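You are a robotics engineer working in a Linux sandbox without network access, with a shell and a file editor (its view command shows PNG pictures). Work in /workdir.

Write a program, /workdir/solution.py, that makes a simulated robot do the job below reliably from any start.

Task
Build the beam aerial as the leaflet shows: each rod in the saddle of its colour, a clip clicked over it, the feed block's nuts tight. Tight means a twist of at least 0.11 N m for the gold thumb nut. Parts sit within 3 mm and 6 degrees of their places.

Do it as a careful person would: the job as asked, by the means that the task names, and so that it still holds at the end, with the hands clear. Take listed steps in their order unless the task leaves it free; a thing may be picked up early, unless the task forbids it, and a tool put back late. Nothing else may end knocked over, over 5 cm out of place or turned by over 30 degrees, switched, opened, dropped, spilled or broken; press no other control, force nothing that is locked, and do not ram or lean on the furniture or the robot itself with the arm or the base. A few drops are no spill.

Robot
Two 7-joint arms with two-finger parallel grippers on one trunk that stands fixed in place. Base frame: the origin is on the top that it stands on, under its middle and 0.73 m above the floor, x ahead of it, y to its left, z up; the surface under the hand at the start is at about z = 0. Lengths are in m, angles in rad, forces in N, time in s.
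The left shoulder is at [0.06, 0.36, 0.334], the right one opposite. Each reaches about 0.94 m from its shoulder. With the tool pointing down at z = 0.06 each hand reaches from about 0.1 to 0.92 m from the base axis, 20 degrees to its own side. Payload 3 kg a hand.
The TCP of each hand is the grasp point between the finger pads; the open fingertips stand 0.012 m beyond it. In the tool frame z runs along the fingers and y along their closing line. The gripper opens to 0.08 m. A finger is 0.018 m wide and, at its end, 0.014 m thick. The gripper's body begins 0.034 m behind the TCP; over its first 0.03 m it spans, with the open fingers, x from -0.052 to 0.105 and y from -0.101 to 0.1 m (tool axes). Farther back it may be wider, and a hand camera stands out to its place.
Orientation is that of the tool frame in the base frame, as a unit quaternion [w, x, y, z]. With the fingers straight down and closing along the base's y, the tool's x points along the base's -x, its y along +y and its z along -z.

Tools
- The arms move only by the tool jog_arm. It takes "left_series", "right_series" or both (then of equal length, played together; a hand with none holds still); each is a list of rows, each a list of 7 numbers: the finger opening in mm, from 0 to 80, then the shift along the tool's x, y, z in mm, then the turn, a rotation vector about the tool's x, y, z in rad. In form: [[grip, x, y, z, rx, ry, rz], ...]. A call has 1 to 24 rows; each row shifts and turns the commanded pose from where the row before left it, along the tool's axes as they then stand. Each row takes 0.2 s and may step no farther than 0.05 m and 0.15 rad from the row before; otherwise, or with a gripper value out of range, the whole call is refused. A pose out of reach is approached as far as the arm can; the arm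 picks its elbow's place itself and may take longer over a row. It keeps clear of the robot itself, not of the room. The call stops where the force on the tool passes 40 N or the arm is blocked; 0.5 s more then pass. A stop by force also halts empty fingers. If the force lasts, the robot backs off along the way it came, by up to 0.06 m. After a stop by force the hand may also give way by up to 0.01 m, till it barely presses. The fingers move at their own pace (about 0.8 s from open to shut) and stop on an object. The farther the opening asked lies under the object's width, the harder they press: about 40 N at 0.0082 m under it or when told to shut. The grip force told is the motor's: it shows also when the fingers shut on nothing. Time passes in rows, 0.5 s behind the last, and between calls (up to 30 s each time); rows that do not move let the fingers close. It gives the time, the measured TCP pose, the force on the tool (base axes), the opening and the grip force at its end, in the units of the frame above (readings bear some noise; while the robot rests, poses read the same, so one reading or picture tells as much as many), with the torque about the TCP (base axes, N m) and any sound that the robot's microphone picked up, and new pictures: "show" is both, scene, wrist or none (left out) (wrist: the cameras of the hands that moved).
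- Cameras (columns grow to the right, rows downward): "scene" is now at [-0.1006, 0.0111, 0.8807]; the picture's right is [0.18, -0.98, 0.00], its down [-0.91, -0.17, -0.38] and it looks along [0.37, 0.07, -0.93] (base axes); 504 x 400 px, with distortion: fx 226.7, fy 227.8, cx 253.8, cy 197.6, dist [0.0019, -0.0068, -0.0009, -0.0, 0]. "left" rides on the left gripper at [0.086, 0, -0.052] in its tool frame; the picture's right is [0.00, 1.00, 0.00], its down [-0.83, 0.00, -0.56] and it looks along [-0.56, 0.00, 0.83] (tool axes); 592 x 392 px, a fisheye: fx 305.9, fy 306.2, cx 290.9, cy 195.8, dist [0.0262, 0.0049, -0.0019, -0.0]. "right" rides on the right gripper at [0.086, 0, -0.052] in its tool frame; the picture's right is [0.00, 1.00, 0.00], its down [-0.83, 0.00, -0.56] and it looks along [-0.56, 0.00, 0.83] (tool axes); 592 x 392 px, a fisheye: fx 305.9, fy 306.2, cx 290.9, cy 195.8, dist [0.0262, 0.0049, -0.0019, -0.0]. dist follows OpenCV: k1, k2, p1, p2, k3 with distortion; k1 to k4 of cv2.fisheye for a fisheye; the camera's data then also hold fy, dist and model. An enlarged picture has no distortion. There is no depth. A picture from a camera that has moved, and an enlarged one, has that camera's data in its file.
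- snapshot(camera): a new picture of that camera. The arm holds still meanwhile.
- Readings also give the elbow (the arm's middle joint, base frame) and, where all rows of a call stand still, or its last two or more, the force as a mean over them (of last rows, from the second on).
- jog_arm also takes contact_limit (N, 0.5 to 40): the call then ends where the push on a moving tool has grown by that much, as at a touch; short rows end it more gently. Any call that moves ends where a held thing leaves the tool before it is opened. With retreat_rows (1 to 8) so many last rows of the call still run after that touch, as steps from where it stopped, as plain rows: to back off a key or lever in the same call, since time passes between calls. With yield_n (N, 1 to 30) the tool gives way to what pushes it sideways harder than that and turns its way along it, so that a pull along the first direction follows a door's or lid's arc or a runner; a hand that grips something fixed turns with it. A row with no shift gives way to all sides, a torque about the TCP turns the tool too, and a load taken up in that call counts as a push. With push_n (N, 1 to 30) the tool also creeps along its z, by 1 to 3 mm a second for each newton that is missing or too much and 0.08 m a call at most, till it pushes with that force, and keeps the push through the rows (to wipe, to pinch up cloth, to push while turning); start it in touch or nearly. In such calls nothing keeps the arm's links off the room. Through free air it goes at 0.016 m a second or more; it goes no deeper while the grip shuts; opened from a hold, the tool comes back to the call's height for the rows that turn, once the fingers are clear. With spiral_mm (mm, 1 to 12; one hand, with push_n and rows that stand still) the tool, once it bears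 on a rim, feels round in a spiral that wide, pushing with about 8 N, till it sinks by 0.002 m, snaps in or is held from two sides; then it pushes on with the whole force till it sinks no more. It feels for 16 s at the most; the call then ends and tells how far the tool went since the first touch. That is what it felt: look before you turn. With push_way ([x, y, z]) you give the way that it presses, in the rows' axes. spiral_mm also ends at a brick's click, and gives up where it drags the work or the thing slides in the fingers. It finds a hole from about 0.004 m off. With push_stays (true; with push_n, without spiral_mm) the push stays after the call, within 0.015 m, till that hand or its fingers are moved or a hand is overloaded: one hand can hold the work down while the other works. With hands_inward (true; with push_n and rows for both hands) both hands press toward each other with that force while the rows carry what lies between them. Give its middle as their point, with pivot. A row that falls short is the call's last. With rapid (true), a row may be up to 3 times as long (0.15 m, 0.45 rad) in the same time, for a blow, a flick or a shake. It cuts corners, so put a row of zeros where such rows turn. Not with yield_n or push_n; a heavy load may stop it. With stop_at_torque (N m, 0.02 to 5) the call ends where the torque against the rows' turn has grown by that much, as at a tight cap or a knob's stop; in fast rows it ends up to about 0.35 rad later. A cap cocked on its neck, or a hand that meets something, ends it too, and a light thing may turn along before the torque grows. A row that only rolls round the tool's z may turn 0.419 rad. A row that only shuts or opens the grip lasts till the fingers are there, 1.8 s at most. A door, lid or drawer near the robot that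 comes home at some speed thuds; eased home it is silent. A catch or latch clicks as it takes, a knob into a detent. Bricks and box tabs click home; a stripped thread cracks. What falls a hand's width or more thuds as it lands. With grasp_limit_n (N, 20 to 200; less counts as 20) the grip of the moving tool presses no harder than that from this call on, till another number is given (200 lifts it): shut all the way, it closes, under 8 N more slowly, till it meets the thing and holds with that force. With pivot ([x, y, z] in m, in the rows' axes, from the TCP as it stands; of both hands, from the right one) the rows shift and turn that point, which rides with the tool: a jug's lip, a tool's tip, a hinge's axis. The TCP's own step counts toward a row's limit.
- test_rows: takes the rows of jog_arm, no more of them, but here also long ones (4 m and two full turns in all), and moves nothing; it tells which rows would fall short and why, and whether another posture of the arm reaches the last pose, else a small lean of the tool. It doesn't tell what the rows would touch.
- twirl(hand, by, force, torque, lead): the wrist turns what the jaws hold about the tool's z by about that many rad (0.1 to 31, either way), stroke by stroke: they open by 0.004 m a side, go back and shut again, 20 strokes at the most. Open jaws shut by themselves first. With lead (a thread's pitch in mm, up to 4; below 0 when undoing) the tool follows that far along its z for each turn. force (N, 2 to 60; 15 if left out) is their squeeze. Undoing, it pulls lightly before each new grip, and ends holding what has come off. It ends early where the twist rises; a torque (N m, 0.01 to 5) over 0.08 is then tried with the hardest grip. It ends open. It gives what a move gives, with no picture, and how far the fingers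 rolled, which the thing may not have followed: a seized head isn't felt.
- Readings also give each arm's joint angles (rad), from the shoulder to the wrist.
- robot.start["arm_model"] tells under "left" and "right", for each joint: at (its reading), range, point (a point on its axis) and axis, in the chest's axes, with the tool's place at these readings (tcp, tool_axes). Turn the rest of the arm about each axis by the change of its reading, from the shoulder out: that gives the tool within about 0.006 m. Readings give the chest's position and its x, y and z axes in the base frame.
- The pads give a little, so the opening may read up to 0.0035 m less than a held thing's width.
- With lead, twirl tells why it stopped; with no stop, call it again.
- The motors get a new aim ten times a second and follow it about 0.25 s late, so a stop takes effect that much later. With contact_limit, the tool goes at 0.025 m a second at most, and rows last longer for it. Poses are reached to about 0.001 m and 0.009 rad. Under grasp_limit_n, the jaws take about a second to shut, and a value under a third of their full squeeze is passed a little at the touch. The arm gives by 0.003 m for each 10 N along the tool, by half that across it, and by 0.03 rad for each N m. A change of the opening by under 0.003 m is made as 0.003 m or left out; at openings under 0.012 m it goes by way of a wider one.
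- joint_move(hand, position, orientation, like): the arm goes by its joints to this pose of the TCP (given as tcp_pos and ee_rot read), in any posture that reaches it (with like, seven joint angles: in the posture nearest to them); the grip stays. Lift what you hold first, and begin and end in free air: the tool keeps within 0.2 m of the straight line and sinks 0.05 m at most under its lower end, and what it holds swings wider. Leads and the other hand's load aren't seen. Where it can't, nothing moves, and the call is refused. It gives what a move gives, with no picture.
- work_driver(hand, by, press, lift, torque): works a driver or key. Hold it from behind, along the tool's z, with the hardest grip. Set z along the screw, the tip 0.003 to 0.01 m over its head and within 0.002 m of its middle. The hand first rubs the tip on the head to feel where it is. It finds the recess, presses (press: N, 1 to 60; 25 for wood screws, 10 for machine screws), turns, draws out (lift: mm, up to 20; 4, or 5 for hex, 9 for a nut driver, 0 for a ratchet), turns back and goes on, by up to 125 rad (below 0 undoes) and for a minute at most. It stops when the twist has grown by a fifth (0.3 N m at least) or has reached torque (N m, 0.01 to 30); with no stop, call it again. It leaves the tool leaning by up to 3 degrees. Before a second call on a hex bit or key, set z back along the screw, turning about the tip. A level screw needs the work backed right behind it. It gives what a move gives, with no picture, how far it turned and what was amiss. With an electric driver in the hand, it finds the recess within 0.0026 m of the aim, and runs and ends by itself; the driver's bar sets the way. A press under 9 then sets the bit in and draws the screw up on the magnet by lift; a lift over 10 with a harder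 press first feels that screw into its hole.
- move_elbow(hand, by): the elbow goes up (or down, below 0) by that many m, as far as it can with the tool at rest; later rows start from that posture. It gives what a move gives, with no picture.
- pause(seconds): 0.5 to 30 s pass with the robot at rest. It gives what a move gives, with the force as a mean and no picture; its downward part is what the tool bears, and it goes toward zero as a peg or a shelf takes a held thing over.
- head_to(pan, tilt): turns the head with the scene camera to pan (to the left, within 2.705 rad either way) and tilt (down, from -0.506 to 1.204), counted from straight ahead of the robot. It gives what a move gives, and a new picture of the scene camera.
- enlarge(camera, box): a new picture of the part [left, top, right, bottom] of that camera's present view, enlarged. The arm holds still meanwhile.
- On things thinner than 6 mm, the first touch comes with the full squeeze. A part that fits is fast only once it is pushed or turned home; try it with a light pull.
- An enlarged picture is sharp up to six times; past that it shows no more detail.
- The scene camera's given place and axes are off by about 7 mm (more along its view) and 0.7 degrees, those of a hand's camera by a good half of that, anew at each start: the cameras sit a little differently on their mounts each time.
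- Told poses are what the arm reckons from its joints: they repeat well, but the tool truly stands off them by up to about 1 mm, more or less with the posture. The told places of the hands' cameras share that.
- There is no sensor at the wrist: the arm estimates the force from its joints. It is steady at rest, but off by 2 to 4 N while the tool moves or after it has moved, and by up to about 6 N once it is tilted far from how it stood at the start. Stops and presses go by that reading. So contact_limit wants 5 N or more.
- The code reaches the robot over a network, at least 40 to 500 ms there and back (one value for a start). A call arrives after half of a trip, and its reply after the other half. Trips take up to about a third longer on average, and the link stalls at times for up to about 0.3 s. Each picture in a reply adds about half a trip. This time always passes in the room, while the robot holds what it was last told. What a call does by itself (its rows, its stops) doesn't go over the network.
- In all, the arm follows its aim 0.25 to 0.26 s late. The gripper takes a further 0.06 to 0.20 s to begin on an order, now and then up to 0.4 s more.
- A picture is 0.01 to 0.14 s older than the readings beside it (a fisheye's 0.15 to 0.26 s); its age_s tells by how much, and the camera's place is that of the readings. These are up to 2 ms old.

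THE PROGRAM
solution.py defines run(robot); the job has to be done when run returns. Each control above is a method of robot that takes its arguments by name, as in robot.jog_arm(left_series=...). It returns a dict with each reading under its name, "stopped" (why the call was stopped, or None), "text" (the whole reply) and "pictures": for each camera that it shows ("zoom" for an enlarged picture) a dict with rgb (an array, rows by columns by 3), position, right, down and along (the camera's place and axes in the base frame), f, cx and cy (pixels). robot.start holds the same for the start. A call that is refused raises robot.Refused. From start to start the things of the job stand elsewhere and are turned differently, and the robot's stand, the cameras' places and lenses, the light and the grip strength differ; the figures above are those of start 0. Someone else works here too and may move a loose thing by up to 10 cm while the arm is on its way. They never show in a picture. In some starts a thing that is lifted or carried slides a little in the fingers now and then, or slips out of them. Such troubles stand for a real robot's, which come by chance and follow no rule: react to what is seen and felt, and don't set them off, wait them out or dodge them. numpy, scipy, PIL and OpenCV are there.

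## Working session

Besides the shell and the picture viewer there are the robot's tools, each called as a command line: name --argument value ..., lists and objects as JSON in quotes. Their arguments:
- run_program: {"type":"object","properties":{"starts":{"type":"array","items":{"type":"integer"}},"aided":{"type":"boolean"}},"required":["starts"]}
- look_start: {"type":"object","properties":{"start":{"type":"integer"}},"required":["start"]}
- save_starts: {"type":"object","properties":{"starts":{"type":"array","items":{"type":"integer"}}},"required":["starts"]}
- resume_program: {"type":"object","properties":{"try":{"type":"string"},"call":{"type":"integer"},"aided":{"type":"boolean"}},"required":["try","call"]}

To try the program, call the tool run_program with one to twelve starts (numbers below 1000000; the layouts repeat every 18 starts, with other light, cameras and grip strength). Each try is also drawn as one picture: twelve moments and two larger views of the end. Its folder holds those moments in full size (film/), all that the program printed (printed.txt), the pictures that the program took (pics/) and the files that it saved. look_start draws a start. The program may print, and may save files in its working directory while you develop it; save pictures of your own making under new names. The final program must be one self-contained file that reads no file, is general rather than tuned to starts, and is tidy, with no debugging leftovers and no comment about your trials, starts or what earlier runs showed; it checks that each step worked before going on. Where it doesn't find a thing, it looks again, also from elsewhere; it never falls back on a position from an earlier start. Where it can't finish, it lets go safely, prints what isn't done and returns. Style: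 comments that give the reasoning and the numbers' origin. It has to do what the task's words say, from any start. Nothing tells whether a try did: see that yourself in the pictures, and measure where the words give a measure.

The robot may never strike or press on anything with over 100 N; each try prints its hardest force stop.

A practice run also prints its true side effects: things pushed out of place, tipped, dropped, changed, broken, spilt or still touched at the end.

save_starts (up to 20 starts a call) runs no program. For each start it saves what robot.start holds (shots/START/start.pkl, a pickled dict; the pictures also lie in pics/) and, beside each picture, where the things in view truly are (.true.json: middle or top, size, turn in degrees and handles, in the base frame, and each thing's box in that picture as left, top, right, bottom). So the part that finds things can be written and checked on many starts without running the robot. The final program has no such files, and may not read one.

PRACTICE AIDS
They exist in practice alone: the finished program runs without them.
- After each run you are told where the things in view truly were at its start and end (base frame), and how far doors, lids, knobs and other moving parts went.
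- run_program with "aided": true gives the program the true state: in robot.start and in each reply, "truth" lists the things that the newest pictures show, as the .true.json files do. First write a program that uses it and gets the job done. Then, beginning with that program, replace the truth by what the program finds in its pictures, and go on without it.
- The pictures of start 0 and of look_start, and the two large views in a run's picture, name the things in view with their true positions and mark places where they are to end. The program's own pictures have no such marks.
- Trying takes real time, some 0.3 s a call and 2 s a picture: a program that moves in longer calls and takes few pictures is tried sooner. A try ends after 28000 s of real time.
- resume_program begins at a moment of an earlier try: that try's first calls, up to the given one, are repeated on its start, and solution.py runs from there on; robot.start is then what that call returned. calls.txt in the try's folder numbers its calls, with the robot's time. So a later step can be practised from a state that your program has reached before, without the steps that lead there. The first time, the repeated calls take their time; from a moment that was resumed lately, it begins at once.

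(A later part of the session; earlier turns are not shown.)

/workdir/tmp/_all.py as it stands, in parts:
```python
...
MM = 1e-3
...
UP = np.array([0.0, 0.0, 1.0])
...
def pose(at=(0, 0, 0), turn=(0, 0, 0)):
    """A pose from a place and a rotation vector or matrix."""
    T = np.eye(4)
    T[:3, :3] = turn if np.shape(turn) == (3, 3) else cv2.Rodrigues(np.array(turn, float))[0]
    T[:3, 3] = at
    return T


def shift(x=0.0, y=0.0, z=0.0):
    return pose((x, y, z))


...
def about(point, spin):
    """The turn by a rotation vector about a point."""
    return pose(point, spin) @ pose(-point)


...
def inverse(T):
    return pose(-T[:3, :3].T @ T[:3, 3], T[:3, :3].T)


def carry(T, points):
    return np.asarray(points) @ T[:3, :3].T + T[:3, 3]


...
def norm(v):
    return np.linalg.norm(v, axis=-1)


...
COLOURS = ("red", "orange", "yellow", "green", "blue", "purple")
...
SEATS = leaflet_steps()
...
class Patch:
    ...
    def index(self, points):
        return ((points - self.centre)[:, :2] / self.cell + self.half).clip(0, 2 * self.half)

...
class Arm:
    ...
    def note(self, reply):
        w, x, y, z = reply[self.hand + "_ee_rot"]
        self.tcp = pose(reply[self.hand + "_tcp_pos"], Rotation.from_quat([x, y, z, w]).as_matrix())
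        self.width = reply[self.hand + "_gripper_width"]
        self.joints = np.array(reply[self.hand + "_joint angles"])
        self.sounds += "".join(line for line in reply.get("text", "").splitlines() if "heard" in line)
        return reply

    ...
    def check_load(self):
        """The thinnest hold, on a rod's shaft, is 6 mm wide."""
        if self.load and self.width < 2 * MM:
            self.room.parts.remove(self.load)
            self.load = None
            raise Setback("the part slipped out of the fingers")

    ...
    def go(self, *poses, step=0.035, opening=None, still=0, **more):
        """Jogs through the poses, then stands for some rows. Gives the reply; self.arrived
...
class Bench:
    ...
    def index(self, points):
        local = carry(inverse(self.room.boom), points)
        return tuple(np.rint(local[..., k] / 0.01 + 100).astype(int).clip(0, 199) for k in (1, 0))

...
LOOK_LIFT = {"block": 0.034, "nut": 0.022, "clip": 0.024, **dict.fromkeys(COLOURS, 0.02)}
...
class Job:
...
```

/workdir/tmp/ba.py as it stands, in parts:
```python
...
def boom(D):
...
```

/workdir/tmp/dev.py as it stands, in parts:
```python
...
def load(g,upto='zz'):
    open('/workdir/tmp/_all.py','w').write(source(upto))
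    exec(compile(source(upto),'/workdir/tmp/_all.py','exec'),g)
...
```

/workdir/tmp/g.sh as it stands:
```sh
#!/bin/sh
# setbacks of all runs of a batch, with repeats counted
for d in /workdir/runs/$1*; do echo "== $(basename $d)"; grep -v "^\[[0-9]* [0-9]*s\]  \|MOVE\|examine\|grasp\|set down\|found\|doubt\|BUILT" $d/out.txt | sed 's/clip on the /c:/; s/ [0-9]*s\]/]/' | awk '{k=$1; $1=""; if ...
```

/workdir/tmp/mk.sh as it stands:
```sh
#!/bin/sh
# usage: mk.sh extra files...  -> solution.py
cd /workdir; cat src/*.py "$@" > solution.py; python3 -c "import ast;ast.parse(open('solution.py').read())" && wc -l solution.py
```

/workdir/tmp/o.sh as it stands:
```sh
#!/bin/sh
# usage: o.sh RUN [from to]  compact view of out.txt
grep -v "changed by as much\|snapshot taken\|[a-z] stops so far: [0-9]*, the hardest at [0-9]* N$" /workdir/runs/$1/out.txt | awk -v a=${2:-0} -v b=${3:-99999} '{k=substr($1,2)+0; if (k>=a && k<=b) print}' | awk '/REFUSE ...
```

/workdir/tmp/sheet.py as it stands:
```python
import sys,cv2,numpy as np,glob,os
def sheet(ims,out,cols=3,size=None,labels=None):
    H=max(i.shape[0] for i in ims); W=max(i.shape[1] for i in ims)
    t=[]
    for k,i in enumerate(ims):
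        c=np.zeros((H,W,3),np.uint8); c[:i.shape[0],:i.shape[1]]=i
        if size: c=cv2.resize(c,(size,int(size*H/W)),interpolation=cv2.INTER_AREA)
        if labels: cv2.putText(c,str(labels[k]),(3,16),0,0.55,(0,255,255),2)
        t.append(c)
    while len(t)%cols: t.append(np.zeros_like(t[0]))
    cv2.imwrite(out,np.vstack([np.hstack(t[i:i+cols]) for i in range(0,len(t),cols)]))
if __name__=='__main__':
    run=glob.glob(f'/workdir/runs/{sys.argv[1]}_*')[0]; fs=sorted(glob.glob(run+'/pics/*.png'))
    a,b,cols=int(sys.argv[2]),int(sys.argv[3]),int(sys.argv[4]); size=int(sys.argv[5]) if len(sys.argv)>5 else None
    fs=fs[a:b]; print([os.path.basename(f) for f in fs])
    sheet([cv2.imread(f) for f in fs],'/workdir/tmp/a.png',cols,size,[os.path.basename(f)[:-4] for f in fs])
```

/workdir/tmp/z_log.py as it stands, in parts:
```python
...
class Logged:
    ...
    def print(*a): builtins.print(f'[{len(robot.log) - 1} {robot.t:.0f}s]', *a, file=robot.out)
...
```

```bash
cd /workdir; cat tmp/dev.py; python3 - <<'E'
import json,glob
f=sorted(glob.glob('shots/0/pics/*scene*.true.json'))[0]
d=json.load(open(f))
for t in d['things']: print(str(t)[:220])
E
```

```text
import sys,glob,pickle,json,os,time
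import numpy as np, cv2
np.set_printoptions(precision=4,suppress=True,linewidth=170)
sys.path.insert(0,'/workdir/tmp')
from sheet import sheet
def source(upto='zz'):
    return ''.join(open(f).read() for f in sorted(glob.glob(os.environ.get('SRC','/workdir/src')+'/*.py')) if os.path.basename(f)<=upto+'zzz')
def load(g,upto='zz'):
    open('/workdir/tmp/_all.py','w').write(source(upto))
    exec(compile(source(upto),'/workdir/tmp/_all.py','exec'),g)
def log(run):
    return pickle.load(open(sorted(glob.glob(f'/workdir/runs/{run}_*' if '_' not in run else f'/workdir/runs/{run}'))[0]+'/log.pkl','rb'))
def overlay(g,view,things,k=1,blockers=()):
    im=cv2.resize(view.rgb[...,::-1],None,fx=k,fy=k,interpolation=cv2.INTER_CUBIC).copy()
    for solids,T in things:
        P,n,o=g['edges_seen'](view,solids,T,blockers)
        uv=(view.project(g['carry'](T,P))+0.5)*k-0.5
        for (u,v),oo in zip(uv,o): cv2.circle(im,(int(u*16),int(v*16)),20,(255,0,255) if oo else (255,128,0),-1,cv2.LINE_AA,4)
    return im
class Replay:
    """Gives back the logged replies of a run, in order."""
    class Refused(Exception): pass
    def __init__(s,run):
        s.dir=sorted(glob.glob(f'/workdir/runs/{run}*'))[0]; s.log=pickle.load(open(s.dir+'/log.pkl','rb')); s.k=0
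        nums=sorted({int(os.path.basename(f).split('_')[0]) for f in glob.glob(s.dir+'/pics/*.png')})
        s.num=dict(zip([k for k,(n,a,r) in enumerate(s.log) if not isinstance(r,str) and r.get('pictures')],nums)); s.start=s.reply(0)
    def reply(s,k):
        r=s.log[k][2]
        if isinstance(r,str): raise s.Refused(r)
        r=dict(r)
        if r.get('pictures'):
            r['pictures']={c:dict(p,rgb=s.rgb(k,c)) for c,p in r['pictures'].items()}
        return r
    def rgb(s,k,c):
        return cv2.imread(f'{s.dir}/pics/{s.num[k]:03d}_{c}.png')[...,::-1].copy()
    def seek(s,name,after=0,**kw):
        s.k=next(k for k,(n,a,r) in enumerate(s.log) if k>after and n==name and all(a.get(x)==y for x,y in kw.items()))-1
    def __getattr__(s,name):
        def call(**kw):
            s.k+=1
            if s.k>=len(s.log): raise EOFError('end of log')
            assert s.log[s.k][0]==name,(s.k,name,s.log[s.k][0])
            return s.reply(s.k)
        return call
{'name': 'red aerial rod', 'centre': [0.312, 0.351, 0.007], 'size': [0.014, 0.174, 0.014], 'yaw': 81.0, 'tilt': 0, 'foot_top_z': [0.0, 0.014], 'box': [188, 156, 206, 190]}
{'name': 'orange aerial rod', 'centre': [0.364, -0.305, 0.007], 'size': [0.014, 0.153, 0.014], 'yaw': -81.0, 'tilt': 0, 'foot_top_z': [0.0, 0.014], 'box': [346, 173, 352, 206]}
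{'name': 'yellow aerial rod', 'centre': [0.112, -0.225, 0.007], 'size': [0.014, 0.15, 0.014], 'yaw': 120.0, 'tilt': 0, 'foot_top_z': [0.0, 0.014], 'box': [317, 225, 335, 263]}
{'name': 'green aerial rod', 'centre': [0.412, 0.516, 0.007], 'size': [0.014, 0.147, 0.014], 'yaw': -46.0, 'tilt': 0, 'foot_top_z': [0.0, 0.014], 'box': [161, 135, 176, 159]}
{'name': 'blue aerial rod', 'centre': [0.201, -0.074, 0.007], 'size': [0.014, 0.144, 0.014], 'yaw': 104.0, 'tilt': 0, 'foot_top_z': [0.0, 0.014], 'box': [288, 198, 293, 233]}
{'name': 'purple aerial rod', 'centre': [0.336, 0.187, 0.007], 'size': [0.014, 0.14, 0.014], 'yaw': -174.0, 'tilt': 0, 'foot_top_z': [0.0, 0.014], 'box': [219, 172, 251, 177]}
{'name': 'black feed block', 'centre': [0.436, 0.117, 0.007], 'size': [0.068, 0.164, 0.014], 'yaw': -23.0, 'tilt': 0, 'foot_top_z': [0.0, 0.014], 'box': [240, 149, 261, 162]}
{'name': 'white saddle clip', 'centre': [0.452, 0.314, 0.008], 'size': [0.027, 0.016, 0.02], 'yaw': -174.0, 'tilt': 90, 'foot_top_z': [0.0, 0.016], 'box': [211, 144, 216, 151]}
{'name': 'white saddle clip', 'centre': [0.355, -0.019, 0.008], 'size': [0.027, 0.016, 0.02], 'yaw': -165.0, 'tilt': 90, 'foot_top_z': [0.0, 0.016], 'box': [279, 175, 285, 182]}
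{'name': 'white saddle clip', 'centre': [0.227, 0.127, 0.008], 'size': [0.027, 0.016, 0.02], 'yaw': -116.0, 'tilt': 90, 'foot_top_z': [0.0, 0.016], 'box': [239, 196, 247, 204]}
{'name': 'white saddle clip', 'centre': [0.504, -0.056, 0.008], 'size': [0.027, 0.016, 0.02], 'yaw': -102.0, 'tilt': 90, 'foot_top_z': [0.0, 0.016], 'box': [291, 147, 299, 155]}
{'name': 'white saddle clip', 'centre': [0.267, -0.224, 0.008], 'size': [0.027, 0.016, 0.02], 'yaw': -121.0, 'tilt': 90, 'foot_top_z': [0.0, 0.016], 'box': [324, 203, 333, 210]}
{'name': 'white saddle clip', 'centre': [0.266, -0.014, 0.008], 'size': [0.027, 0.016, 0.02], 'yaw': -164.0, 'tilt': 90, 'foot_top_z': [0.0, 0.016], 'box': [275, 193, 281, 201]}
{'name': 'gold thumb nut', 'centre': [0.347, -0.065, 0.007], 'size': [0.018, 0.018, 0.013], 'yaw': 148.0, 'tilt': 0, 'foot_top_z': [0.0, 0.013]}
{'name': 'gold thumb nut', 'centre': [0.246, 0.064, 0.007], 'size': [0.018, 0.018, 0.013], 'yaw': 4.0, 'tilt': 0, 'foot_top_z': [0.0, 0.013]}
{'name': 'aerial leaflet', 'centre': [0.648, 0.03, 0.133], 'size': [0.42, 0.193, 0.265], 'yaw': -92.0, 'tilt': 0, 'foot_top_z': [0.0, 0.265], 'box': [233, 58, 346, 149]}
```

```bash
cd /workdir; cat > tmp/z_stress.py <<'E'


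# Practice only: lets parts fall near their seats on purpose, to try the recovery.
_build_in = Job.build_in
NAMES = dict(block='feed block', nut='thumb nut', clip='clip', **{c: c + ' aerial rod' for c in COLOURS})
def stress_build_in(self, arm, seat, seated):
    if not hasattr(self, 'rng'):
        self.rng = rng = np.random.default_rng(int(self.robot.start['pictures']['scene']['rgb'].astype(int).sum()))
        self.todo = set(rng.choice(np.arange(3, 9), 2, replace=False)) | set(rng.choice(np.arange(9, 15), 2, replace=False))
        self.todo |= {0} if rng.random() < 0.6 else set()
        self.todo |= {int(rng.integers(1, 3))} if rng.random() < 0.6 else set()
    k, rng = SEATS.index(seat), self.rng
    if k in self.todo:
        self.todo.remove(k)
        back = arm.aim
        if rng.random() < 0.25:
            there = shift(z=LOOK_LIFT[seat.kind]) @ arm.boom @ seated @ inverse(arm.grip)
        else:
            there = pose(self.room.boom[:3, :3] @ [rng.uniform(-0.04, 0.04), rng.uniform(-0.03, 0.03), 0]) @ about(back[:3, 3], rng.uniform(-0.6, 0.6) * UP) @ back
        arm.go(there)
        at = (arm.tcp @ arm.grip)[:3, 3]
        arm.note(self.robot.jog_arm(**{arm.hand + '_series': [[arm.width / MM + 12, 0, 0, 0, 0, 0, 0]] * 4}))
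        load, arm.load = arm.load, None
        arm.go(back, opening=arm.width); arm.go(opening=0, still=1); arm.load = load
        things = self.robot.snapshot(camera=arm.hand).get('truth') or []
        things = things['things'] if isinstance(things, dict) else things
        near = sorted((t for t in things if NAMES[seat.kind] in t['name']), key=lambda t: norm(np.array(t['centre'])[:2] - at[:2]))[:2]
        print('DROP', seat.name, carry(inverse(self.room.boom), at) / MM, [((carry(inverse(self.room.boom), t['centre']) / MM).round(), t['yaw'], t['tilt'], t['foot_top_z']) for t in near])
        arm.check_load()
    return _build_in(self, arm, seat, seated)
Job.build_in = stress_build_in
E
tmp/mk.sh tmp/z_log.py tmp/z_stress.py; cat tmp/pt_a.txt | tail -2 | cut -c1-120
```

```text
2665 solution.py
5 {'moves': 27, 'vias': 15, 'fail': 0, 'travel': 221, 'cpu': 31} purR>1.1/l-15/r-9/k12 cliL^2.4 cliL>0.7/l18/k12 cliL>0.
6 {'moves': 33, 'vias': 36, 'fail': 1, 'travel': 285, 'cpu': 73} cliL>0.7 bloR>3.3/l18/r-5/k24/s120 nutR>0.1 yelL>1.1 gr
```

run_program --starts '[0,2,7,10]' --aided true

```text
start 0: the program ran to its end; ended at 1020 s after 385 calls; force stops 6, the hardest at 42 N; side effects: none; picture: runs/022_start0/film.png
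truly, at the start (base frame, m): red aerial rod middle [0.312, 0.351, 0.007], turned 81.0 degrees; orange aerial rod middle [0.364, -0.305, 0.007], turned -81.0 degrees; yellow aerial rod middle [0.112, -0.225, 0.007], turned 120.0 degrees; green aerial rod middle [0.412, 0.516, 0.007], turned -46.0 degrees; blue aerial rod middle [0.201, -0.074, 0.007], turned 104.0 degrees; purple aerial rod middle [0.336, 0.187, 0.007], turned -174.0 degrees; black feed block middle [0.436, 0.117, 0.007], turned -23.0 degrees; white saddle clip middle [0.452, 0.314, 0.008], turned -174.0 degrees; white saddle clip middle [0.355, -0.019, 0.008], turned -165.0 degrees; white saddle clip middle [0.227, 0.127, 0.008], turned -116.0 degrees; white saddle clip middle [0.504, -0.056, 0.008], turned -102.0 degrees; white saddle clip middle [0.267, -0.224, 0.008], turned -121.0 degrees; white saddle clip middle [0.266, -0.014, 0.008], turned -164.0 degrees; gold thumb nut middle [0.347, -0.065, 0.007], turned 148.0 degrees; gold thumb nut middle [0.246, 0.064, 0.007], turned 4.0 degrees; aerial leaflet middle [0.648, 0.03, 0.133], turned -92.0 degrees
truly, at the end (base frame, m): red aerial rod middle [0.312, 0.351, 0.007], turned 81.0 degrees; orange aerial rod middle [0.364, -0.305, 0.007], turned -81.0 degrees; yellow aerial rod middle [0.112, -0.225, 0.007], turned 120.0 degrees; green aerial rod middle [0.412, 0.516, 0.007], turned -46.0 degrees; blue aerial rod middle [0.201, -0.074, 0.007], turned 104.0 degrees; purple aerial rod middle [0.551, -0.373, 0.007], turned -174.0 degrees; black feed block middle [0.38, 0.155, 0.059], turned -90.0 degrees; white saddle clip middle [0.452, 0.314, 0.008], turned -174.0 degrees; white saddle clip middle [0.462, -0.432, 0.008], turned -146.0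 degrees; white saddle clip middle [0.227, 0.127, 0.008], turned -116.0 degrees; white saddle clip middle [0.267, -0.224, 0.008], turned -121.0 degrees; white saddle clip middle [0.266, -0.014, 0.008], turned -164.0 degrees

start 2: the program ran to its end; ended at 1943 s after 826 calls; force stops 0; side effects: none; picture: runs/022_start2/film.png
truly, at the start (base frame, m): red aerial rod middle [0.288, 0.298, 0.007], turned -79.0 degrees; orange aerial rod middle [0.448, -0.408, 0.007], turned -87.0 degrees; yellow aerial rod middle [0.347, -0.406, 0.007], turned 179.0 degrees; green aerial rod middle [0.215, 0.023, 0.007], turned 95.0 degrees; blue aerial rod middle [0.321, -0.189, 0.007], turned -159.0 degrees; purple aerial rod middle [0.293, 0.18, 0.007], turned -137.0 degrees; black feed block middle [0.464, 0.053, 0.007], turned -91.0 degrees; white saddle clip middle [0.421, -0.118, 0.008], turned -111.0 degrees; white saddle clip middle [0.135, -0.259, 0.008], turned -124.0 degrees; white saddle clip middle [0.199, -0.203, 0.008], turned 51.0 degrees; white saddle clip middle [0.208, -0.385, 0.008], turned -176.0 degrees; white saddle clip middle [0.531, -0.308, 0.008], turned 10.0 degrees; white saddle clip middle [0.274, -0.29, 0.008], turned -102.0 degrees; gold thumb nut middle [0.172, -0.16, 0.007], turned -103.0 degrees; gold thumb nut middle [0.344, -0.557, 0.007], turned -8.0 degrees; aerial leaflet middle [0.667, -0.076, 0.133], turned -92.0 degrees
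truly, at the end (base frame, m): red aerial rod middle [0.38, 0.136, 0.061], turned -90.0 degrees; orange aerial rod middle [0.38, -0.024, 0.061], turned 94.0 degrees; yellow aerial rod middle [0.38, -0.092, 0.061], turned 90.0 degrees; green aerial rod middle [0.38, -0.159, 0.061], turned -91.0 degrees; blue aerial rod middle [0.38, -0.226, 0.061], turned -90.0 degrees; purple aerial rod middle [0.38, -0.293, 0.061], turned 92.0 degrees; black feed block middle [0.38, 0.056, 0.059], turned -90.0 degrees; white saddle clip middle [0.38, -0.025, 0.062], turned -90.0 degrees; white saddle clip middle [0.38, -0.159, 0.062], turned -89.0 degrees; white saddle clip middle [0.38, -0.092, 0.062], turned -90.0 degrees; white saddle clip middle [0.38, -0.293, 0.062], turned -90.0 degrees; white saddle clip middle [0.38, 0.135, 0.062], turned -90.0 degrees; white saddle clip middle [0.38, -0.226, 0.062], turned -90.0 degrees; gold thumb nut middle [0.38, 0.077, 0.072], turned -142.0 degrees; gold thumb nut middle [0.38, 0.033, 0.072], turned 90.0 degrees

start 7: the program did not end by itself; ended at 835 s after 348 calls; force stops 0; side effects: none; picture: runs/022_start7/film.png
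truly, at the start (base frame, m): red aerial rod middle [0.214, 0.17, 0.007], turned 134.0 degrees; orange aerial rod middle [0.422, -0.475, 0.007], turned -42.0 degrees; yellow aerial rod middle [0.638, -0.348, 0.007], turned 63.0 degrees; green aerial rod middle [0.126, 0.241, 0.007], turned 135.0 degrees; blue aerial rod middle [0.218, -0.342, 0.007], turned 47.0 degrees; purple aerial rod middle [0.126, -0.024, 0.007], turned 111.0 degrees; black feed block middle [0.274, -0.089, 0.007], turned -130.0 degrees; white saddle clip middle [0.18, -0.184, 0.008], turned -29.0 degrees; white saddle clip middle [0.425, -0.074, 0.008], turned 68.0 degrees; white saddle clip middle [0.345, -0.011, 0.008], turned 158.0 degrees; white saddle clip middle [0.391, -0.264, 0.008], turned -149.0 degrees; white saddle clip middle [0.288, -0.271, 0.008], turned -93.0 degrees; white saddle clip middle [0.746, -0.203, 0.008], turned -160.0 degrees; gold thumb nut middle [0.574, -0.226, 0.007], turned 122.0 degrees; gold thumb nut middle [0.458, -0.037, 0.007], turned -35.0 degrees; aerial leaflet middle [0.563, 0.077, 0.133], turned -40.0 degrees
truly, at the end (base frame, m): red aerial rod middle [0.214, 0.17, 0.007], turned 134.0 degrees; orange aerial rod middle [0.422, -0.475, 0.007], turned -42.0 degrees; yellow aerial rod middle [0.638, -0.348, 0.007], turned 63.0 degrees; green aerial rod middle [0.126, 0.241, 0.007], turned 135.0 degrees; blue aerial rod middle [0.218, -0.342, 0.007], turned 47.0 degrees; purple aerial rod middle [0.603, -0.446, 0.007], turned 93.0 degrees; black feed block middle [0.301, -0.046, 0.059], turned -45.0 degrees; white saddle clip middle [0.18, -0.184, 0.008], turned -29.0 degrees; white saddle clip middle [0.583, -0.596, 0.008], turned 98.0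 degrees; white saddle clip middle [0.645, -0.532, 0.008], turned -173.0 degrees; white saddle clip middle [0.475, -0.573, 0.008], turned 152.0 degrees; white saddle clip middle [0.288, -0.271, 0.008], turned -93.0 degrees; white saddle clip middle [0.746, -0.203, 0.008], turned -160.0 degrees; gold thumb nut middle [0.316, -0.062, 0.077], turned 159.0 degrees; gold thumb nut middle [0.285, -0.03, 0.072], turned -45.0 degrees

start 10: the program ran to its end; ended at 607 s after 309 calls; force stops 0; side effects: none; picture: runs/022_start10/film.png
truly, at the start (base frame, m): red aerial rod middle [0.477, 0.09, 0.007], turned 165.0 degrees; orange aerial rod middle [0.475, -0.469, 0.007], turned -3.0 degrees; yellow aerial rod middle [0.152, -0.207, 0.007], turned -72.0 degrees; green aerial rod middle [0.153, 0.118, 0.007], turned -37.0 degrees; blue aerial rod middle [0.288, -0.457, 0.007], turned 135.0 degrees; purple aerial rod middle [0.439, 0.339, 0.007], turned 160.0 degrees; black feed block middle [0.354, -0.095, 0.007], turned -135.0 degrees; white saddle clip middle [0.135, -0.001, 0.008], turned 155.0 degrees; white saddle clip middle [0.537, 0.016, 0.008], turned -82.0 degrees; white saddle clip middle [0.227, -0.045, 0.008], turned 0.0 degrees; white saddle clip middle [0.441, -0.261, 0.008], turned -2.0 degrees; white saddle clip middle [0.245, -0.271, 0.008], turned -143.0 degrees; white saddle clip middle [0.348, 0.07, 0.008], turned -83.0 degrees; gold thumb nut middle [0.485, -0.14, 0.007], turned -89.0 degrees; gold thumb nut middle [0.297, 0.124, 0.007], turned -60.0 degrees; aerial leaflet middle [0.677, -0.03, 0.133], turned -90.0 degrees
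truly, at the end (base frame, m): red aerial rod middle [0.488, 0.358, 0.007], turned 3.0 degrees; orange aerial rod middle [0.475, -0.469, 0.007], turned -3.0 degrees; yellow aerial rod middle [0.152, -0.207, 0.007], turned -72.0 degrees; green aerial rod middle [0.16, 0.148, 0.007], turned -97.0 degrees; blue aerial rod middle [0.288, -0.457, 0.007], turned 135.0 degrees; purple aerial rod middle [0.579, -0.39, 0.007], turned -170.0 degrees; black feed block middle [0.38, 0.105, 0.059], turned -90.0 degrees; white saddle clip middle [0.135, -0.001, 0.008], turned 155.0 degrees; white saddle clip middle [0.537, 0.016, 0.008], turned -82.0 degrees; white saddle clip middle [0.441, -0.261, 0.008], turned -2.0 degrees; white saddle clip middle [0.245, -0.271, 0.008], turned -143.0 degrees; white saddle clip middle [0.461, 0.477, 0.01], turned -112.0 degrees; gold thumb nut middle [0.159, 0.285, 0.007], turned 13.0 degrees
```

```bash
cd /workdir; tmp/g.sh 022 | grep -v "^\[[0-9]*\] aloft" | cut -c1-200 | head -90; tail -3 runs/022_start7/printed.txt
```

```text
== 022_start0
[97] DROP feed block [-104.9737 -16.073 121.7769] [(array([-92., -69., 7.]), -145.0, 0, [0.0, 0.014])]
[97] feed block: the part slipped out of the fingers
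[98] feed block: the block part isn't where it was seen
[160] DROP thumb nut 2 [-125.39 0.2826 94.4489] [(array([-126., 0., 77.]), -51.0, 0, [0.071, 0.084]), (array([-170., 0., 72.]), -20.0, 0, [0.066, 0.07
[160][167][174][181][188][195][201] thumb nut 2: the part slipped out of the fingers
[348][350][352][355][359][364][367][369][373][377][379] aloft yellow 5 0 0.0 False
[382] thumb nut 2: the nut part isn't where it was seen
[382] Stopped: the thumb nut 2 can't be built in
[385] Not done: thumb nut 2, red rod, orange rod, yellow rod, green rod, blue rod, purple rod, c:red rod, clip on the orange rod, clip on the yellow r
[166 487s]    at 40 N
[173 497s]    at 40 N
[180 506s]    at 42 N
[187 516s]    at 40 N
[194 525s]    at 40 N
[201 535s]    at 40 N
== 022_start10
[82] feed block: the jaws didn't shut on the part as they should
[124] DROP thumb nut 1 [-179.3104 20.4375 121.1485] [(array([-237., 11., 8.]), 100.0, 90, [-0.003, 0.02]), (array([-165., -81., 7.]), -60.0, 0, [0.0, 
[124] thumb nut 1: the part slipped out of the fingers
[125] thumb nut 1: the nut part isn't where it was seen
[156] thumb nut 1: the jaws didn't shut on the part as they should
[157] thumb nut 1: the nut part isn't where it was seen
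[165][172][178][188] thumb nut 1: the hand didn't get down to the part
[242] raked True None [0.3858 0.1982 0.0088] [0.5143 0.198 0.0088]
[279] thumb nut 1: the part slipped out of the fingers
[292] thumb nut 1: the part slipped out of the fingers
[307] Stopped: the thumb nut 1 can't be built in
[309] Not done: thumb nut 1, thumb nut 2, red rod, orange rod, yellow rod, green rod, blue rod, purple rod, c:red rod, clip on the orange rod, clip on
== 022_start2
[167] orange rod: the jaws didn't shut on the part as they should
[168] orange rod: the orange part isn't where it was seen
[176] orange rod: the part slipped out of the fingers
[191] DROP orange rod [-75.2351 -19.7962 122.0005] [(array([-99., -60., 32.]), -136.0, 76, [-0.005, 0.069])]
[191] orange rod: the part slipped out of the fingers
[192] orange rod: the orange part isn't where it was seen
[277] DROP green rod [67.83 -0.0421 80.6987] [(array([63., -0., 63.]), 93.0, 65, [0.054, 0.073])]
[277] green rod: the part slipped out of the fingers
[278] green rod: the green part isn't where it was seen
[379] c:red rod: the part slipped out of the fingers
[411] DROP c:red rod [-261.4468 -15.6762 125.5005] [(array([-308., 86., 10.]), -83.0, 180, [0.0, 0.021]), (array([-501., -20., 10.]), -76.0, 180, [0.0
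[411] c:red rod: the part slipped out of the fingers
[412] c:red rod: the clip part isn't where it was seen
[455] c:red rod: the part slipped out of the fingers
[597] c:green rod: the part slipped out of the fingers
[712] DROP c:blue rod [173.125 3.0447 124.5991] [(array([177., -97., 8.]), 91.0, 90, [0.0, 0.016]), (array([66., -0., 62.]), -89.0, 0, [0.052, 0.073])
[712] c:blue rod: the part slipped out of the fingers
[714] c:blue rod: the clip part isn't where it was seen
[826] The aerial is built.
== 022_start7
[103] DROP feed block [-150.63 -14.4292 121.6218] [(array([-191., -90., 7.]), -10.0, 0, [0.0, 0.014])]
[103] feed block: the part slipped out of the fingers
[104] feed block: the block part isn't where it was seen
[164] DROP thumb nut 2 [-124.388 0.5247 94.4475] [(array([-124., -1., 77.]), 138.0, 0, [0.071, 0.084]), (array([-169., -0., 72.]), -45.0, 0, [0.066, 0
[164][170] thumb nut 2: the part slipped out of the fingers
[194]
```

```bash
cd /workdir; tmp/o.sh 022_start0 155 176; tmp/o.sh 022_start0 201 215 | cut -c1-150; echo; tmp/o.sh 022_start7 164 200 | cut -c1-170; cat runs/022_start7/printed.txt | tail -5; tail -5 runs/022_start7/calls.txt | cut -c1-200
```

```text
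[160 478s] DROP thumb nut 2 [-125.39 0.282 94.448] [(([-126., 0., 77.]), -51.0, 0, [0.071, 0.084]), (([-170., 0., 72.]), -20.0, 0, [0.066, 0.079])]
[160 478s] thumb nut 2: the part slipped out of the fingers
[160 478s] MOVE nut right seat -0.29 [0.379 0.132 0.077] [-0. -0. -1.]
[161 478s] examine nut right 0.3 (([1.25 , 0.045, 0. ]), ([0., 0., 1.])) 0.67
[161 478s] MOVE nut right seat -0.29 [0.381 0.132 0.077] [-0. -0. -1.]
[165 486s] grasp nut 0.016 0.017 [-0.172 1.163 0. ]
[166 487s] . jog_arm stops so far: 1, the hardest at 40 N | stopped in row 3 (right hand): the force on the tool passed its limit at 40 N (the readings are from after the stop); 
[167 488s] . jog_arm stops so far: 1, the hardest at 40 N | stopped in row 2 (right hand): the held thing left the tool; 
[167 488s] thumb nut 2: the part slipped out of the fingers
[167 488s] MOVE nut right seat -0.29 [0.379 0.132 0.077] [-0. -0. -1.]
[168 488s] examine nut right 0.32 (([ 1.052, -0.318, 0. ]), ([0., 0., 1.])) 0.69
[168 488s] MOVE nut right seat -0.29 [0.381 0.131 0.077] [-0. 0. -1.]
[172 495s] grasp nut 0.016 0.017 [-0.075 1.426 -0.3 ]
[173 497s] . jog_arm stops so far: 2, the hardest at 40 N | stopped in row 3 (right hand): the force on the tool passed its limit at 40 N (the readings are from after the stop); 
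[174 498s] . jog_arm stops so far: 2, the hardest at 40 N | stopped in row 2 (right hand): the held thing left the tool; 
[174 498s] thumb nut 2: the part slipped out of the fingers
[174 498s] MOVE nut right seat -0.29 [0.379 0.132 0.077] [-0. -0. -1.]
[175 498s] examine nut right 0.31 (([1.178, 0.017, 0. ]), ([0., 0., 1.])) 0.68
[175 498s] MOVE nut right seat -0.29 [0.381 0.132 0.077] [-0. -0. -1.]
[201 535s] . jog_arm stops so far: 6, the hardest at 42 N | stopped in row 3 (right hand): the force on the tool passed its limit at 40 N (the reading
[201 535s] thumb nut 2: the part slipped out of the fingers
[204 536s] doubt nut 0.25 [0.312 0.135 0.006]
[205 536s] doubt nut 0.3 [0.313 0.137 0.008]

[164 457s] DROP thumb nut 2 [-124.388 0.524 94.447] [(([-124., -1., 77.]), 138.0, 0, [0.071, 0.084]), (([-169., -0., 72.]), -45.0, 0, [0.066, 0.079])]
[164 457s] thumb nut 2: the part slipped out of the fingers
[164 457s] MOVE nut left seat -0.29 [ 0.316 -0.060 0.077] [-0. -0. -1.]
[165 457s] examine nut left 0.31 (([0.386, 0.235, 0. ]), ([0., 0., 1.])) 0.67
[165 457s] MOVE nut left seat -0.29 [ 0.316 -0.060 0.077] [-0. -0. -1.]
[169 464s] grasp nut 0.017 0.017 [-0.288 -0.011 0. ]
[170 466s] . jog_arm stopped in row 3 (left hand): the held thing left the tool; 
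[170 466s] thumb nut 2: the part slipped out of the fingers
[172 466s] doubt nut 0.27 [ 0.273 -0.110 0.008]
[173 466s] doubt nut 0.18 [ 0.274 -0.110 0.008]
[194 508s]
344 832.9 s enlarge
345 833.3 s enlarge
346 833.6 s enlarge
347 834.0 s enlarge
348 834.4 s enlarge
```

```bash
cd /workdir; tmp/o.sh 022_start10 124 310 | grep -v "doubt\|aloft" | cut -c1-165
```

```text
[124 235s] DROP thumb nut 1 [-179.310 20.437 121.148] [(([-237., 11., 8.]), 100.0, 90, [-0.003, 0.02]), (([-165., -81., 7.]), -60.0, 0, [0.0, 0.013])]
[124 235s] thumb nut 1: the part slipped out of the fingers
[124 235s] MOVE nut left seat -0.28 [0.378 0.127 0.077] [-0. -0. -1.]
[125 235s] examine nut left -0.44 (([-0.501, 1.979, 0. ]), ([0., 0., 1.])) 0.18
[125 235s] thumb nut 1: the nut part isn't where it was seen
[126 235s] found nut 0.52 [0.385 0.198 0.008] [0. 1. 0.]
[126 235s] MOVE nut right [0.248 0.238 0.006] 0.98 [0.296 0.124 0.006] [ 0.277 -0.159 -0.947]
 (1 refusals)
[133 250s] examine nut right 0.55 (([-1.457, -0.522, 0. ]), ([0., 0., 1.])) 0.72
[133 250s] MOVE nut right [0.248 0.238 0.006] 0.02 [0.294 0.124 0.006] [ 0.277 -0.159 -0.947]
[137 257s] grasp nut 0.015 0.017 [ 0.351 -0.882 0.087]
[143 269s] set down [ 0.673 -0.368 -0.112]
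[145 272s] MOVE nut right seat 0.14 [0.248 0.238 0.006] [-0. -0. -1.]
[147 274s] examine nut right 0.59 (([-2.416, 1.038, 0. ]), ([0., 0., 1.])) 0.75
[147 274s] MOVE nut right seat 0.19 [0.245 0.239 0.006] [-0. 0. -1.]
[150 277s] examine nut right 0.56 (([-0.592, -0.905, 0. ]), ([0., 0., 1.])) 0.74
[150 277s] MOVE nut right seat -0.22 [0.245 0.238 0.006] [-0. 0. -1.]
[154 283s] grasp nut 0.0 0.017 [ 0.083 -0.220 -0.15 ]
[156 286s] thumb nut 1: the jaws didn't shut on the part as they should
[156 286s] MOVE nut right seat -0.22 [0.245 0.238 0.006] [-0. 0. -1.]
[157 286s] examine nut right 0.0 False 0.0
[157 286s] thumb nut 1: the nut part isn't where it was seen
[158 286s] found nut 0.57 [0.158 0.285 0.006] [0. 0. 1.]
[158 286s] MOVE nut right [0.248 0.238 0.006] 0.9 [0.158 0.285 0.006] [-0.406 0.234 -0.882]
[161 291s] examine nut right 0.56 (([-0.170, -0.078, 0. ]), ([0., 0., 1.])) 0.72
[161 291s] MOVE nut right [0.248 0.238 0.006] 0.59 [0.158 0.285 0.006] [-0.368 0.301 -0.879]
[165 298s] thumb nut 1: the hand didn't get down to the part
[165 298s] MOVE nut right [0.248 0.238 0.006] 0.7 [0.158 0.285 0.006] [-0.234 0.429 -0.872]
[168 302s] examine nut right 0.54 (([-0.007, -1.046, 0. ]), ([0., 0., 1.])) 0.69
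[168 302s] MOVE nut right [0.248 0.238 0.006] 0.38 [0.158 0.284 0.006] [-0.332 0.332 -0.882]
[172 309s] thumb nut 1: the hand didn't get down to the part
[172 309s] MOVE nut right [0.248 0.238 0.006] 1.06 [0.158 0.284 0.006] [-0.354 0.337 -0.872]
[174 312s] examine nut right 0.58 (([1.100, 0.722, 0. ]), ([0., 0., 1.])) 0.72
[174 312s] MOVE nut right [0.248 0.238 0.006] 0.39 [0.159 0.285 0.006] [-0.301 0.368 -0.879]
[178 319s] thumb nut 1: the hand didn't get down to the part
[178 319s] MOVE nut right [0.248 0.238 0.006] 1.31 [0.159 0.285 0.006] [-0.417 0.254 -0.872]
[181 324s] examine nut right 0.58 (([-0.646, -0.175, 0. ]), ([0., 0., 1.])) 0.75
[181 324s] MOVE nut right [0.248 0.238 0.006] 2.06 [0.158 0.284 0.006] [-0.445 0.168 -0.879]
[184 329s] examine nut right 0.55 (([-0.515, 0.456, 0. ]), ([0., 0., 1.])) 0.77
[184 329s] MOVE nut right [0.248 0.238 0.006] 1.7 [0.157 0.285 0.006] [-0.445 0.168 -0.879]
[188 337s] thumb nut 1: the hand didn't get down to the part
[188 337s] MOVE purple right [ 0.579 -0.391 0.006] 0.21 [0.438 0.338 0.006] [ 0.089 0.242 -0.965]
[191 347s] examine purple right 0.63 (([ 0.916, -0.069, 0. ]), ([0., 0., 1.])) 0.88
[191 347s] MOVE purple right [ 0.579 -0.391 0.006] -0.21 [0.438 0.338 0.006] [ 0.089 0.242 -0.965]
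[195 353s] grasp purple 0.013 0.014 [-0.530 -0.272 -0.049]
[201 366s] set down [0.042 0.087 0.350]
[203 369s] MOVE green right [0.158 0.148 0.006] 0.19 [0.152 0.118 0.006] [-0. -0. -1.]
[206 380s] examine green right 0.63 (([-1.226, -0.319 , 0. ]), ([0., 0., 1.])) 0.89
[206 380s] MOVE green right [0.158 0.148 0.006] -0.21 [0.151 0.118 0.006] [-0. -0. -1.]
[210 385s] grasp green 0.013 0.014 [ 0.269 -0.168 0.3 ]
[215 393s] set down [-0.050 0.136 -0. ]
[217 396s] MOVE green right [0.158 0.148 0.006] -0.28 [0.158 0.148 0.006] [-0. -0. -1.]
[218 396s] examine green right 0.62 (([-0.738 , 0.290, -0. ]), ([0., 0., 1.])) 0.87
[218 396s] MOVE green right [0.158 0.148 0.006] -0.28 [0.157 0.148 0.006] [-0. -0. -1.]
[222 409s] grasp green 0.013 0.014 [-0.012 -0.454 -0.4 ]
[227 416s] set down [-0.450 -0.263 -0.6 ]
[229 419s] MOVE red left [0.488 0.358 0.006] 1.15 [0.548 0.298 0.006] [ 0. 0. -1.]
[234 440s] examine red left 0.66 (([-1.267 , 1.959, 0. ]), ([0., 0., 1.])) 0.9
[234 440s] MOVE red left [0.488 0.358 0.006] 0.3 [0.547 0.300 0.006] [ 0. 0. -1.]
[238 446s] grasp red 0.004 0.006 [0.163 0.561 0.4 ]
[242 459s] raked True None [0.385 0.198 0.008] [0.514 0.198 0.008]
[247 469s] set down [ 0.179 0.703 -0.5 ]
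[255 484s] found nut 0.48 [0.386 0.194 0.008] [0. 1. 0.]
[255 484s] MOVE red left [0.488 0.328 0.006] 0.27 [0.488 0.358 0.006] [ 0. 0. -1.]
[257 496s] examine red left 0.69 (([-2.218, -6.950, 0. ]), ([0., 0., 1.])) 0.3
[257 496s] MOVE red left [0.488 0.358 0.006] 0.29 [0.485 0.351 0.006] [-0. -0. -1.]
[259 501s] examine red left 0.61 (([-0.103, -0.049, 0. ]), ([0., 0., 1.])) 0.87
[259 501s] MOVE red left [0.488 0.358 0.006] -0.29 [0.485 0.351 0.006] [-0. -0. -1.]
[263 507s] grasp red 0.013 0.014 [-0.338 0.381 -0. ]
[268 515s] set down [0.439 0.781 0.1 ]
[270 517s] MOVE red left [0.488 0.358 0.006] 0.61 [0.488 0.358 0.006] [ 0. -0. -1.]
[272 526s] examine red left 0.69 (([0.449, 0.059, 0. ]), ([0., 0., 1.])) 0.93
[272 526s] MOVE red left [0.488 0.358 0.006] 0.3 [0.488 0.358 0.006] [ 0. -0. -1.]
[276 532s] grasp red 0.004 0.006 [-0.116 0.224 -0. ]
[279 545s] . jog_arm stopped in row 23 (left hand): the held thing left the tool; 
[279 545s] thumb nut 1: the part slipped out of the fingers
[284 552s] found red 0.61 [0.372 0.217 0.006] [0. 0. 1.]
[285 552s] found nut 0.33 [0.385 0.196 0.006] [ 0. 0. -1.]
[285 552s] MOVE red left [0.488 0.358 0.006] 0.73 [0.372 0.217 0.006] [-0.140 -0.275 -0.951]
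[287 566s] examine red left 0.65 (([0.083 , 0.399, 0. ]), ([0., 0., 1.])) 0.9
[287 566s] MOVE red left [0.488 0.358 0.006] 0.33 [0.372 0.218 0.006] [-0.140 -0.275 -0.951]
[291 571s] grasp red 0.004 0.006 [0.343 0.287 0.751]
[292 572s] thumb nut 1: the part slipped out of the fingers
[294 574s] found red 0.68 [0.369 0.223 0.006] [0. 0. 1.]
[294 574s] MOVE red left [0.488 0.358 0.006] 0.34 [0.369 0.223 0.006] [-0.140 -0.275 -0.951]
[295 574s] examine red left 0.68 (([0.921, 0.360, 0. ]), ([0., 0., 1.])) 0.92
[295 574s] MOVE red left [0.488 0.358 0.006] 0.34 [0.370 0.223 0.006] [-0.140 -0.275 -0.951]
[299 589s] grasp red 0.004 0.006 [ 0.02 -1.017 -0.948]
[305 600s] set down [-0.086 0.062 -1.148]
[307 603s] Stopped: the thumb nut 1 can't be built in
[309 607s] Not done: thumb nut 1, thumb nut 2, red rod, orange rod, yellow rod, green rod, blue rod, purple rod, clip on the red rod, clip on the orange rod, clip on
```

```bash
cd /workdir; tmp/o.sh 022_start2 191 310 | grep -v "doubt\|aloft?\|  boom\|  grip" | cut -c1-185 | head -60; awk '$1>170 {print $4}' runs/022_start7/calls.txt | sort | uniq -c
```

```text
[191 664s] DROP orange rod [-75.235 -19.796 122.000] [(([-99., -60., 32.]), -136.0, 76, [-0.005, 0.069])]
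[191 664s] orange rod: the part slipped out of the fingers
[191 664s] MOVE orange right seat -0.29 [ 0.380 -0.026 0.061 ] [ 0. 0. -1.]
[192 664s] examine orange right -0.49 (([-0.047, 0.299 , 0. ]), ([0., 0., 1.])) 0.14
[192 664s] orange rod: the orange part isn't where it was seen
[193 664s] found orange 0.51 [0.321 0.010 0.006] [0. 0. 1.]
[193 664s] MOVE orange left [0.490 0.396 0.006] 1.63 [0.321 0.010 0.006] [ 0.279 0.156 -0.947]
[198 685s] examine orange left 0.41 (([-4.448, -5.507, 0. ]), ([0., 0., 1.])) 0.64
[198 685s] MOVE orange left [0.490 0.396 0.006] 0.75 [0.316 0.005 0.006] [ 0.015 -0.085 -0.996]
[200 688s] examine orange left 0.33 (([-2.906 , -1.587, 0. ]), ([0., 0., 1.])) 0.56
[200 688s] MOVE orange left [0.490 0.396 0.006] 0.93 [0.313 0.003 0.006] [ 0.235 0.249 -0.939]
[202 692s] examine orange left 0.3 (([-1.958, 0.877, 0. ]), ([0., 0., 1.])) 0.55
[203 695s] MOVE orange left [0.490 0.396 0.006] 0.59 [0.311 0.004 0.006] [-0. -0. -1.]
[207 702s] grasp orange 0.004 0.006 [-0.851 -0.213 -0.3 ]
[213 715s] set down [-0.130 -0.594 -0.3 ]
[215 718s] MOVE orange left seat 0.19 [0.490 0.396 0.006] [-0. -0. -1.]
[217 722s] examine orange left 0.66 (([11.748, 12.154, -0. ]), ([0., 0., 1.])) 0.29
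[217 722s] MOVE orange left seat -0.18 [0.502 0.408 0.006] [-0. -0. -1.]
[221 729s] grasp orange 0.013 0.014 [-0.705 0.261 -0.4 ]
[225 737s] boom 0.72 [-0.176 -0.025 -0.010] -0.025
[225 737s] grip 0.75 [-0.052 0.356 0.040] [-0.035 0.267 -0.406] | slid 0.72 [ 1.379 0.389 -0.823] [-0.022 2.007 -0.308]
[226 740s] lowered orange 3.5 [ 0.062 -0.332]
[229 743s] boom 0.72 [-0.119 0.088 -0.213] -0.010
[229 743s] grip 0.74 [ 0.774 -0.068 0.193] [ 0.020 -0.193 0.033] | slid 0.75 [ 0.207 -0.083 0.624] [-0.006 -0.335 0.018]
[230 747s] lowered orange 3.3 [-0.180 0.015]
[231 752s] . jog_arm the left tool went since the first touch: [0.000, 0.001, -0.003] | stopped in row 8 (left hand): it sank and bears again, or is held from two sides; 
[231 752s] spiral -0.1
[234 754s] boom 0.73 [ 0.032 -0.027 -0.149] -0.008
[234 754s] in place orange [0.73, 0.67] [ 1.397 0.646 -0.291] 2.4
[234 754s] BUILT orange rod
[234 754s] MOVE yellow left [0.490 0.396 0.006] 0.53 [ 0.348 -0.408 0.006] [-0.004 -0.309 -0.951]
[237 760s] examine yellow left 0.57 (([-0.864, 0.950, 0. ]), ([0., 0., 1.])) 0.85
[237 760s] MOVE yellow left [0.490 0.396 0.006] 0.11 [ 0.347 -0.407 0.006] [-0.004 -0.309 -0.951]
[241 767s] grasp yellow 0.013 0.014 [-0.101 0.674 0.551]
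[247 782s] set down [0.191 0.624 0.051]
[249 785s] MOVE yellow left seat 0.14 [0.490 0.396 0.006] [ 0. 0. -1.]
[251 787s] examine yellow left 0.63 (([ 1.134, -0.629, -0. ]), ([0., 0., 1.])) 0.83
[251 787s] MOVE yellow left seat -0.18 [0.491 0.396 0.006] [ 0. 0. -1.]
[255 794s] grasp yellow 0.013 0.014 [-0.591 0.245 -0.3 ]
[259 801s] boom 0.59 [-0.301 0.292 -0.034] 0.027
[259 801s] grip 0.76 [ 0.039 -1.037 -0.061] [-0.027 -1.211 0.099] | slid 0.74 [-1.193 -1.052 0.337] [0.018 1.282 0.168]
[260 805s] lowered yellow 0.5 [-0.124 -0.446]
[263 808s] boom 0.69 [0.110 0.088 0.175] 0.030
[263 808s] in place yellow [0.73, 0.71] [-0.459 -0.596 0.156] 1.9
[263 808s] BUILT yellow rod
[263 808s] MOVE green left seat 0.17 [0.215 0.021 0.006] [ 0. 0. -1.]
[266 811s] examine green left 0.7 (([-0.676, -0.391, 0. ]), ([0., 0., 1.])) 0.84
[266 811s] MOVE green left seat -0.18 [0.215 0.021 0.006] [ 0. 0. -1.]
[270 818s] grasp green 0.013 0.014 [ 0.110 0.401 -0.2 ]
[277 828s] DROP green rod [67.83 -0.042 80.698] [(([63., -0., 63.]), 93.0, 65, [0.054, 0.073])]
[277 828s] green rod: the part slipped out of the fingers
[277 828s] MOVE green left seat -0.29 [ 0.380 -0.160 0.061 ] [ 0. 0. -1.]
[278 828s] examine green left -0.17 (([-0.575, 1.292, 0. ]), ([-0., 0., 1.])) 0.36
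[278 828s] green rod: the green part isn't where it was seen
[286 839s] aloft green 2 2 0.79 (([ 0.379, -0.157, 0.063]), ([-0.998, -0.055, -0.000]), ([ 0.023, -0.445, 0.895]))
[286 839s] MOVE green left [0.490 0.396 0.006] 0.59 [ 0.379 -0.157 0.063] [ 0.000 0. -1. ]
[288 843s] examine green left 0.34 (([0.254 , 0.146, 0. ]), ([ 0.445, -0.000, 0.895])) 0.7
[288 843s] MOVE green left [0.490 0.396 0.006] 0.13 [ 0.379 -0.157 0.063] [ 0.000 0. -1. ]
[292 850s] grasp green 0.004 0.006 [ 0.344 -0.397 -0.251]
[297 860s] set down [ 0.525 -0.086 -1.8 ]
     59 enlarge
      5 head_to
     69 joint_move
     45 snapshot
```

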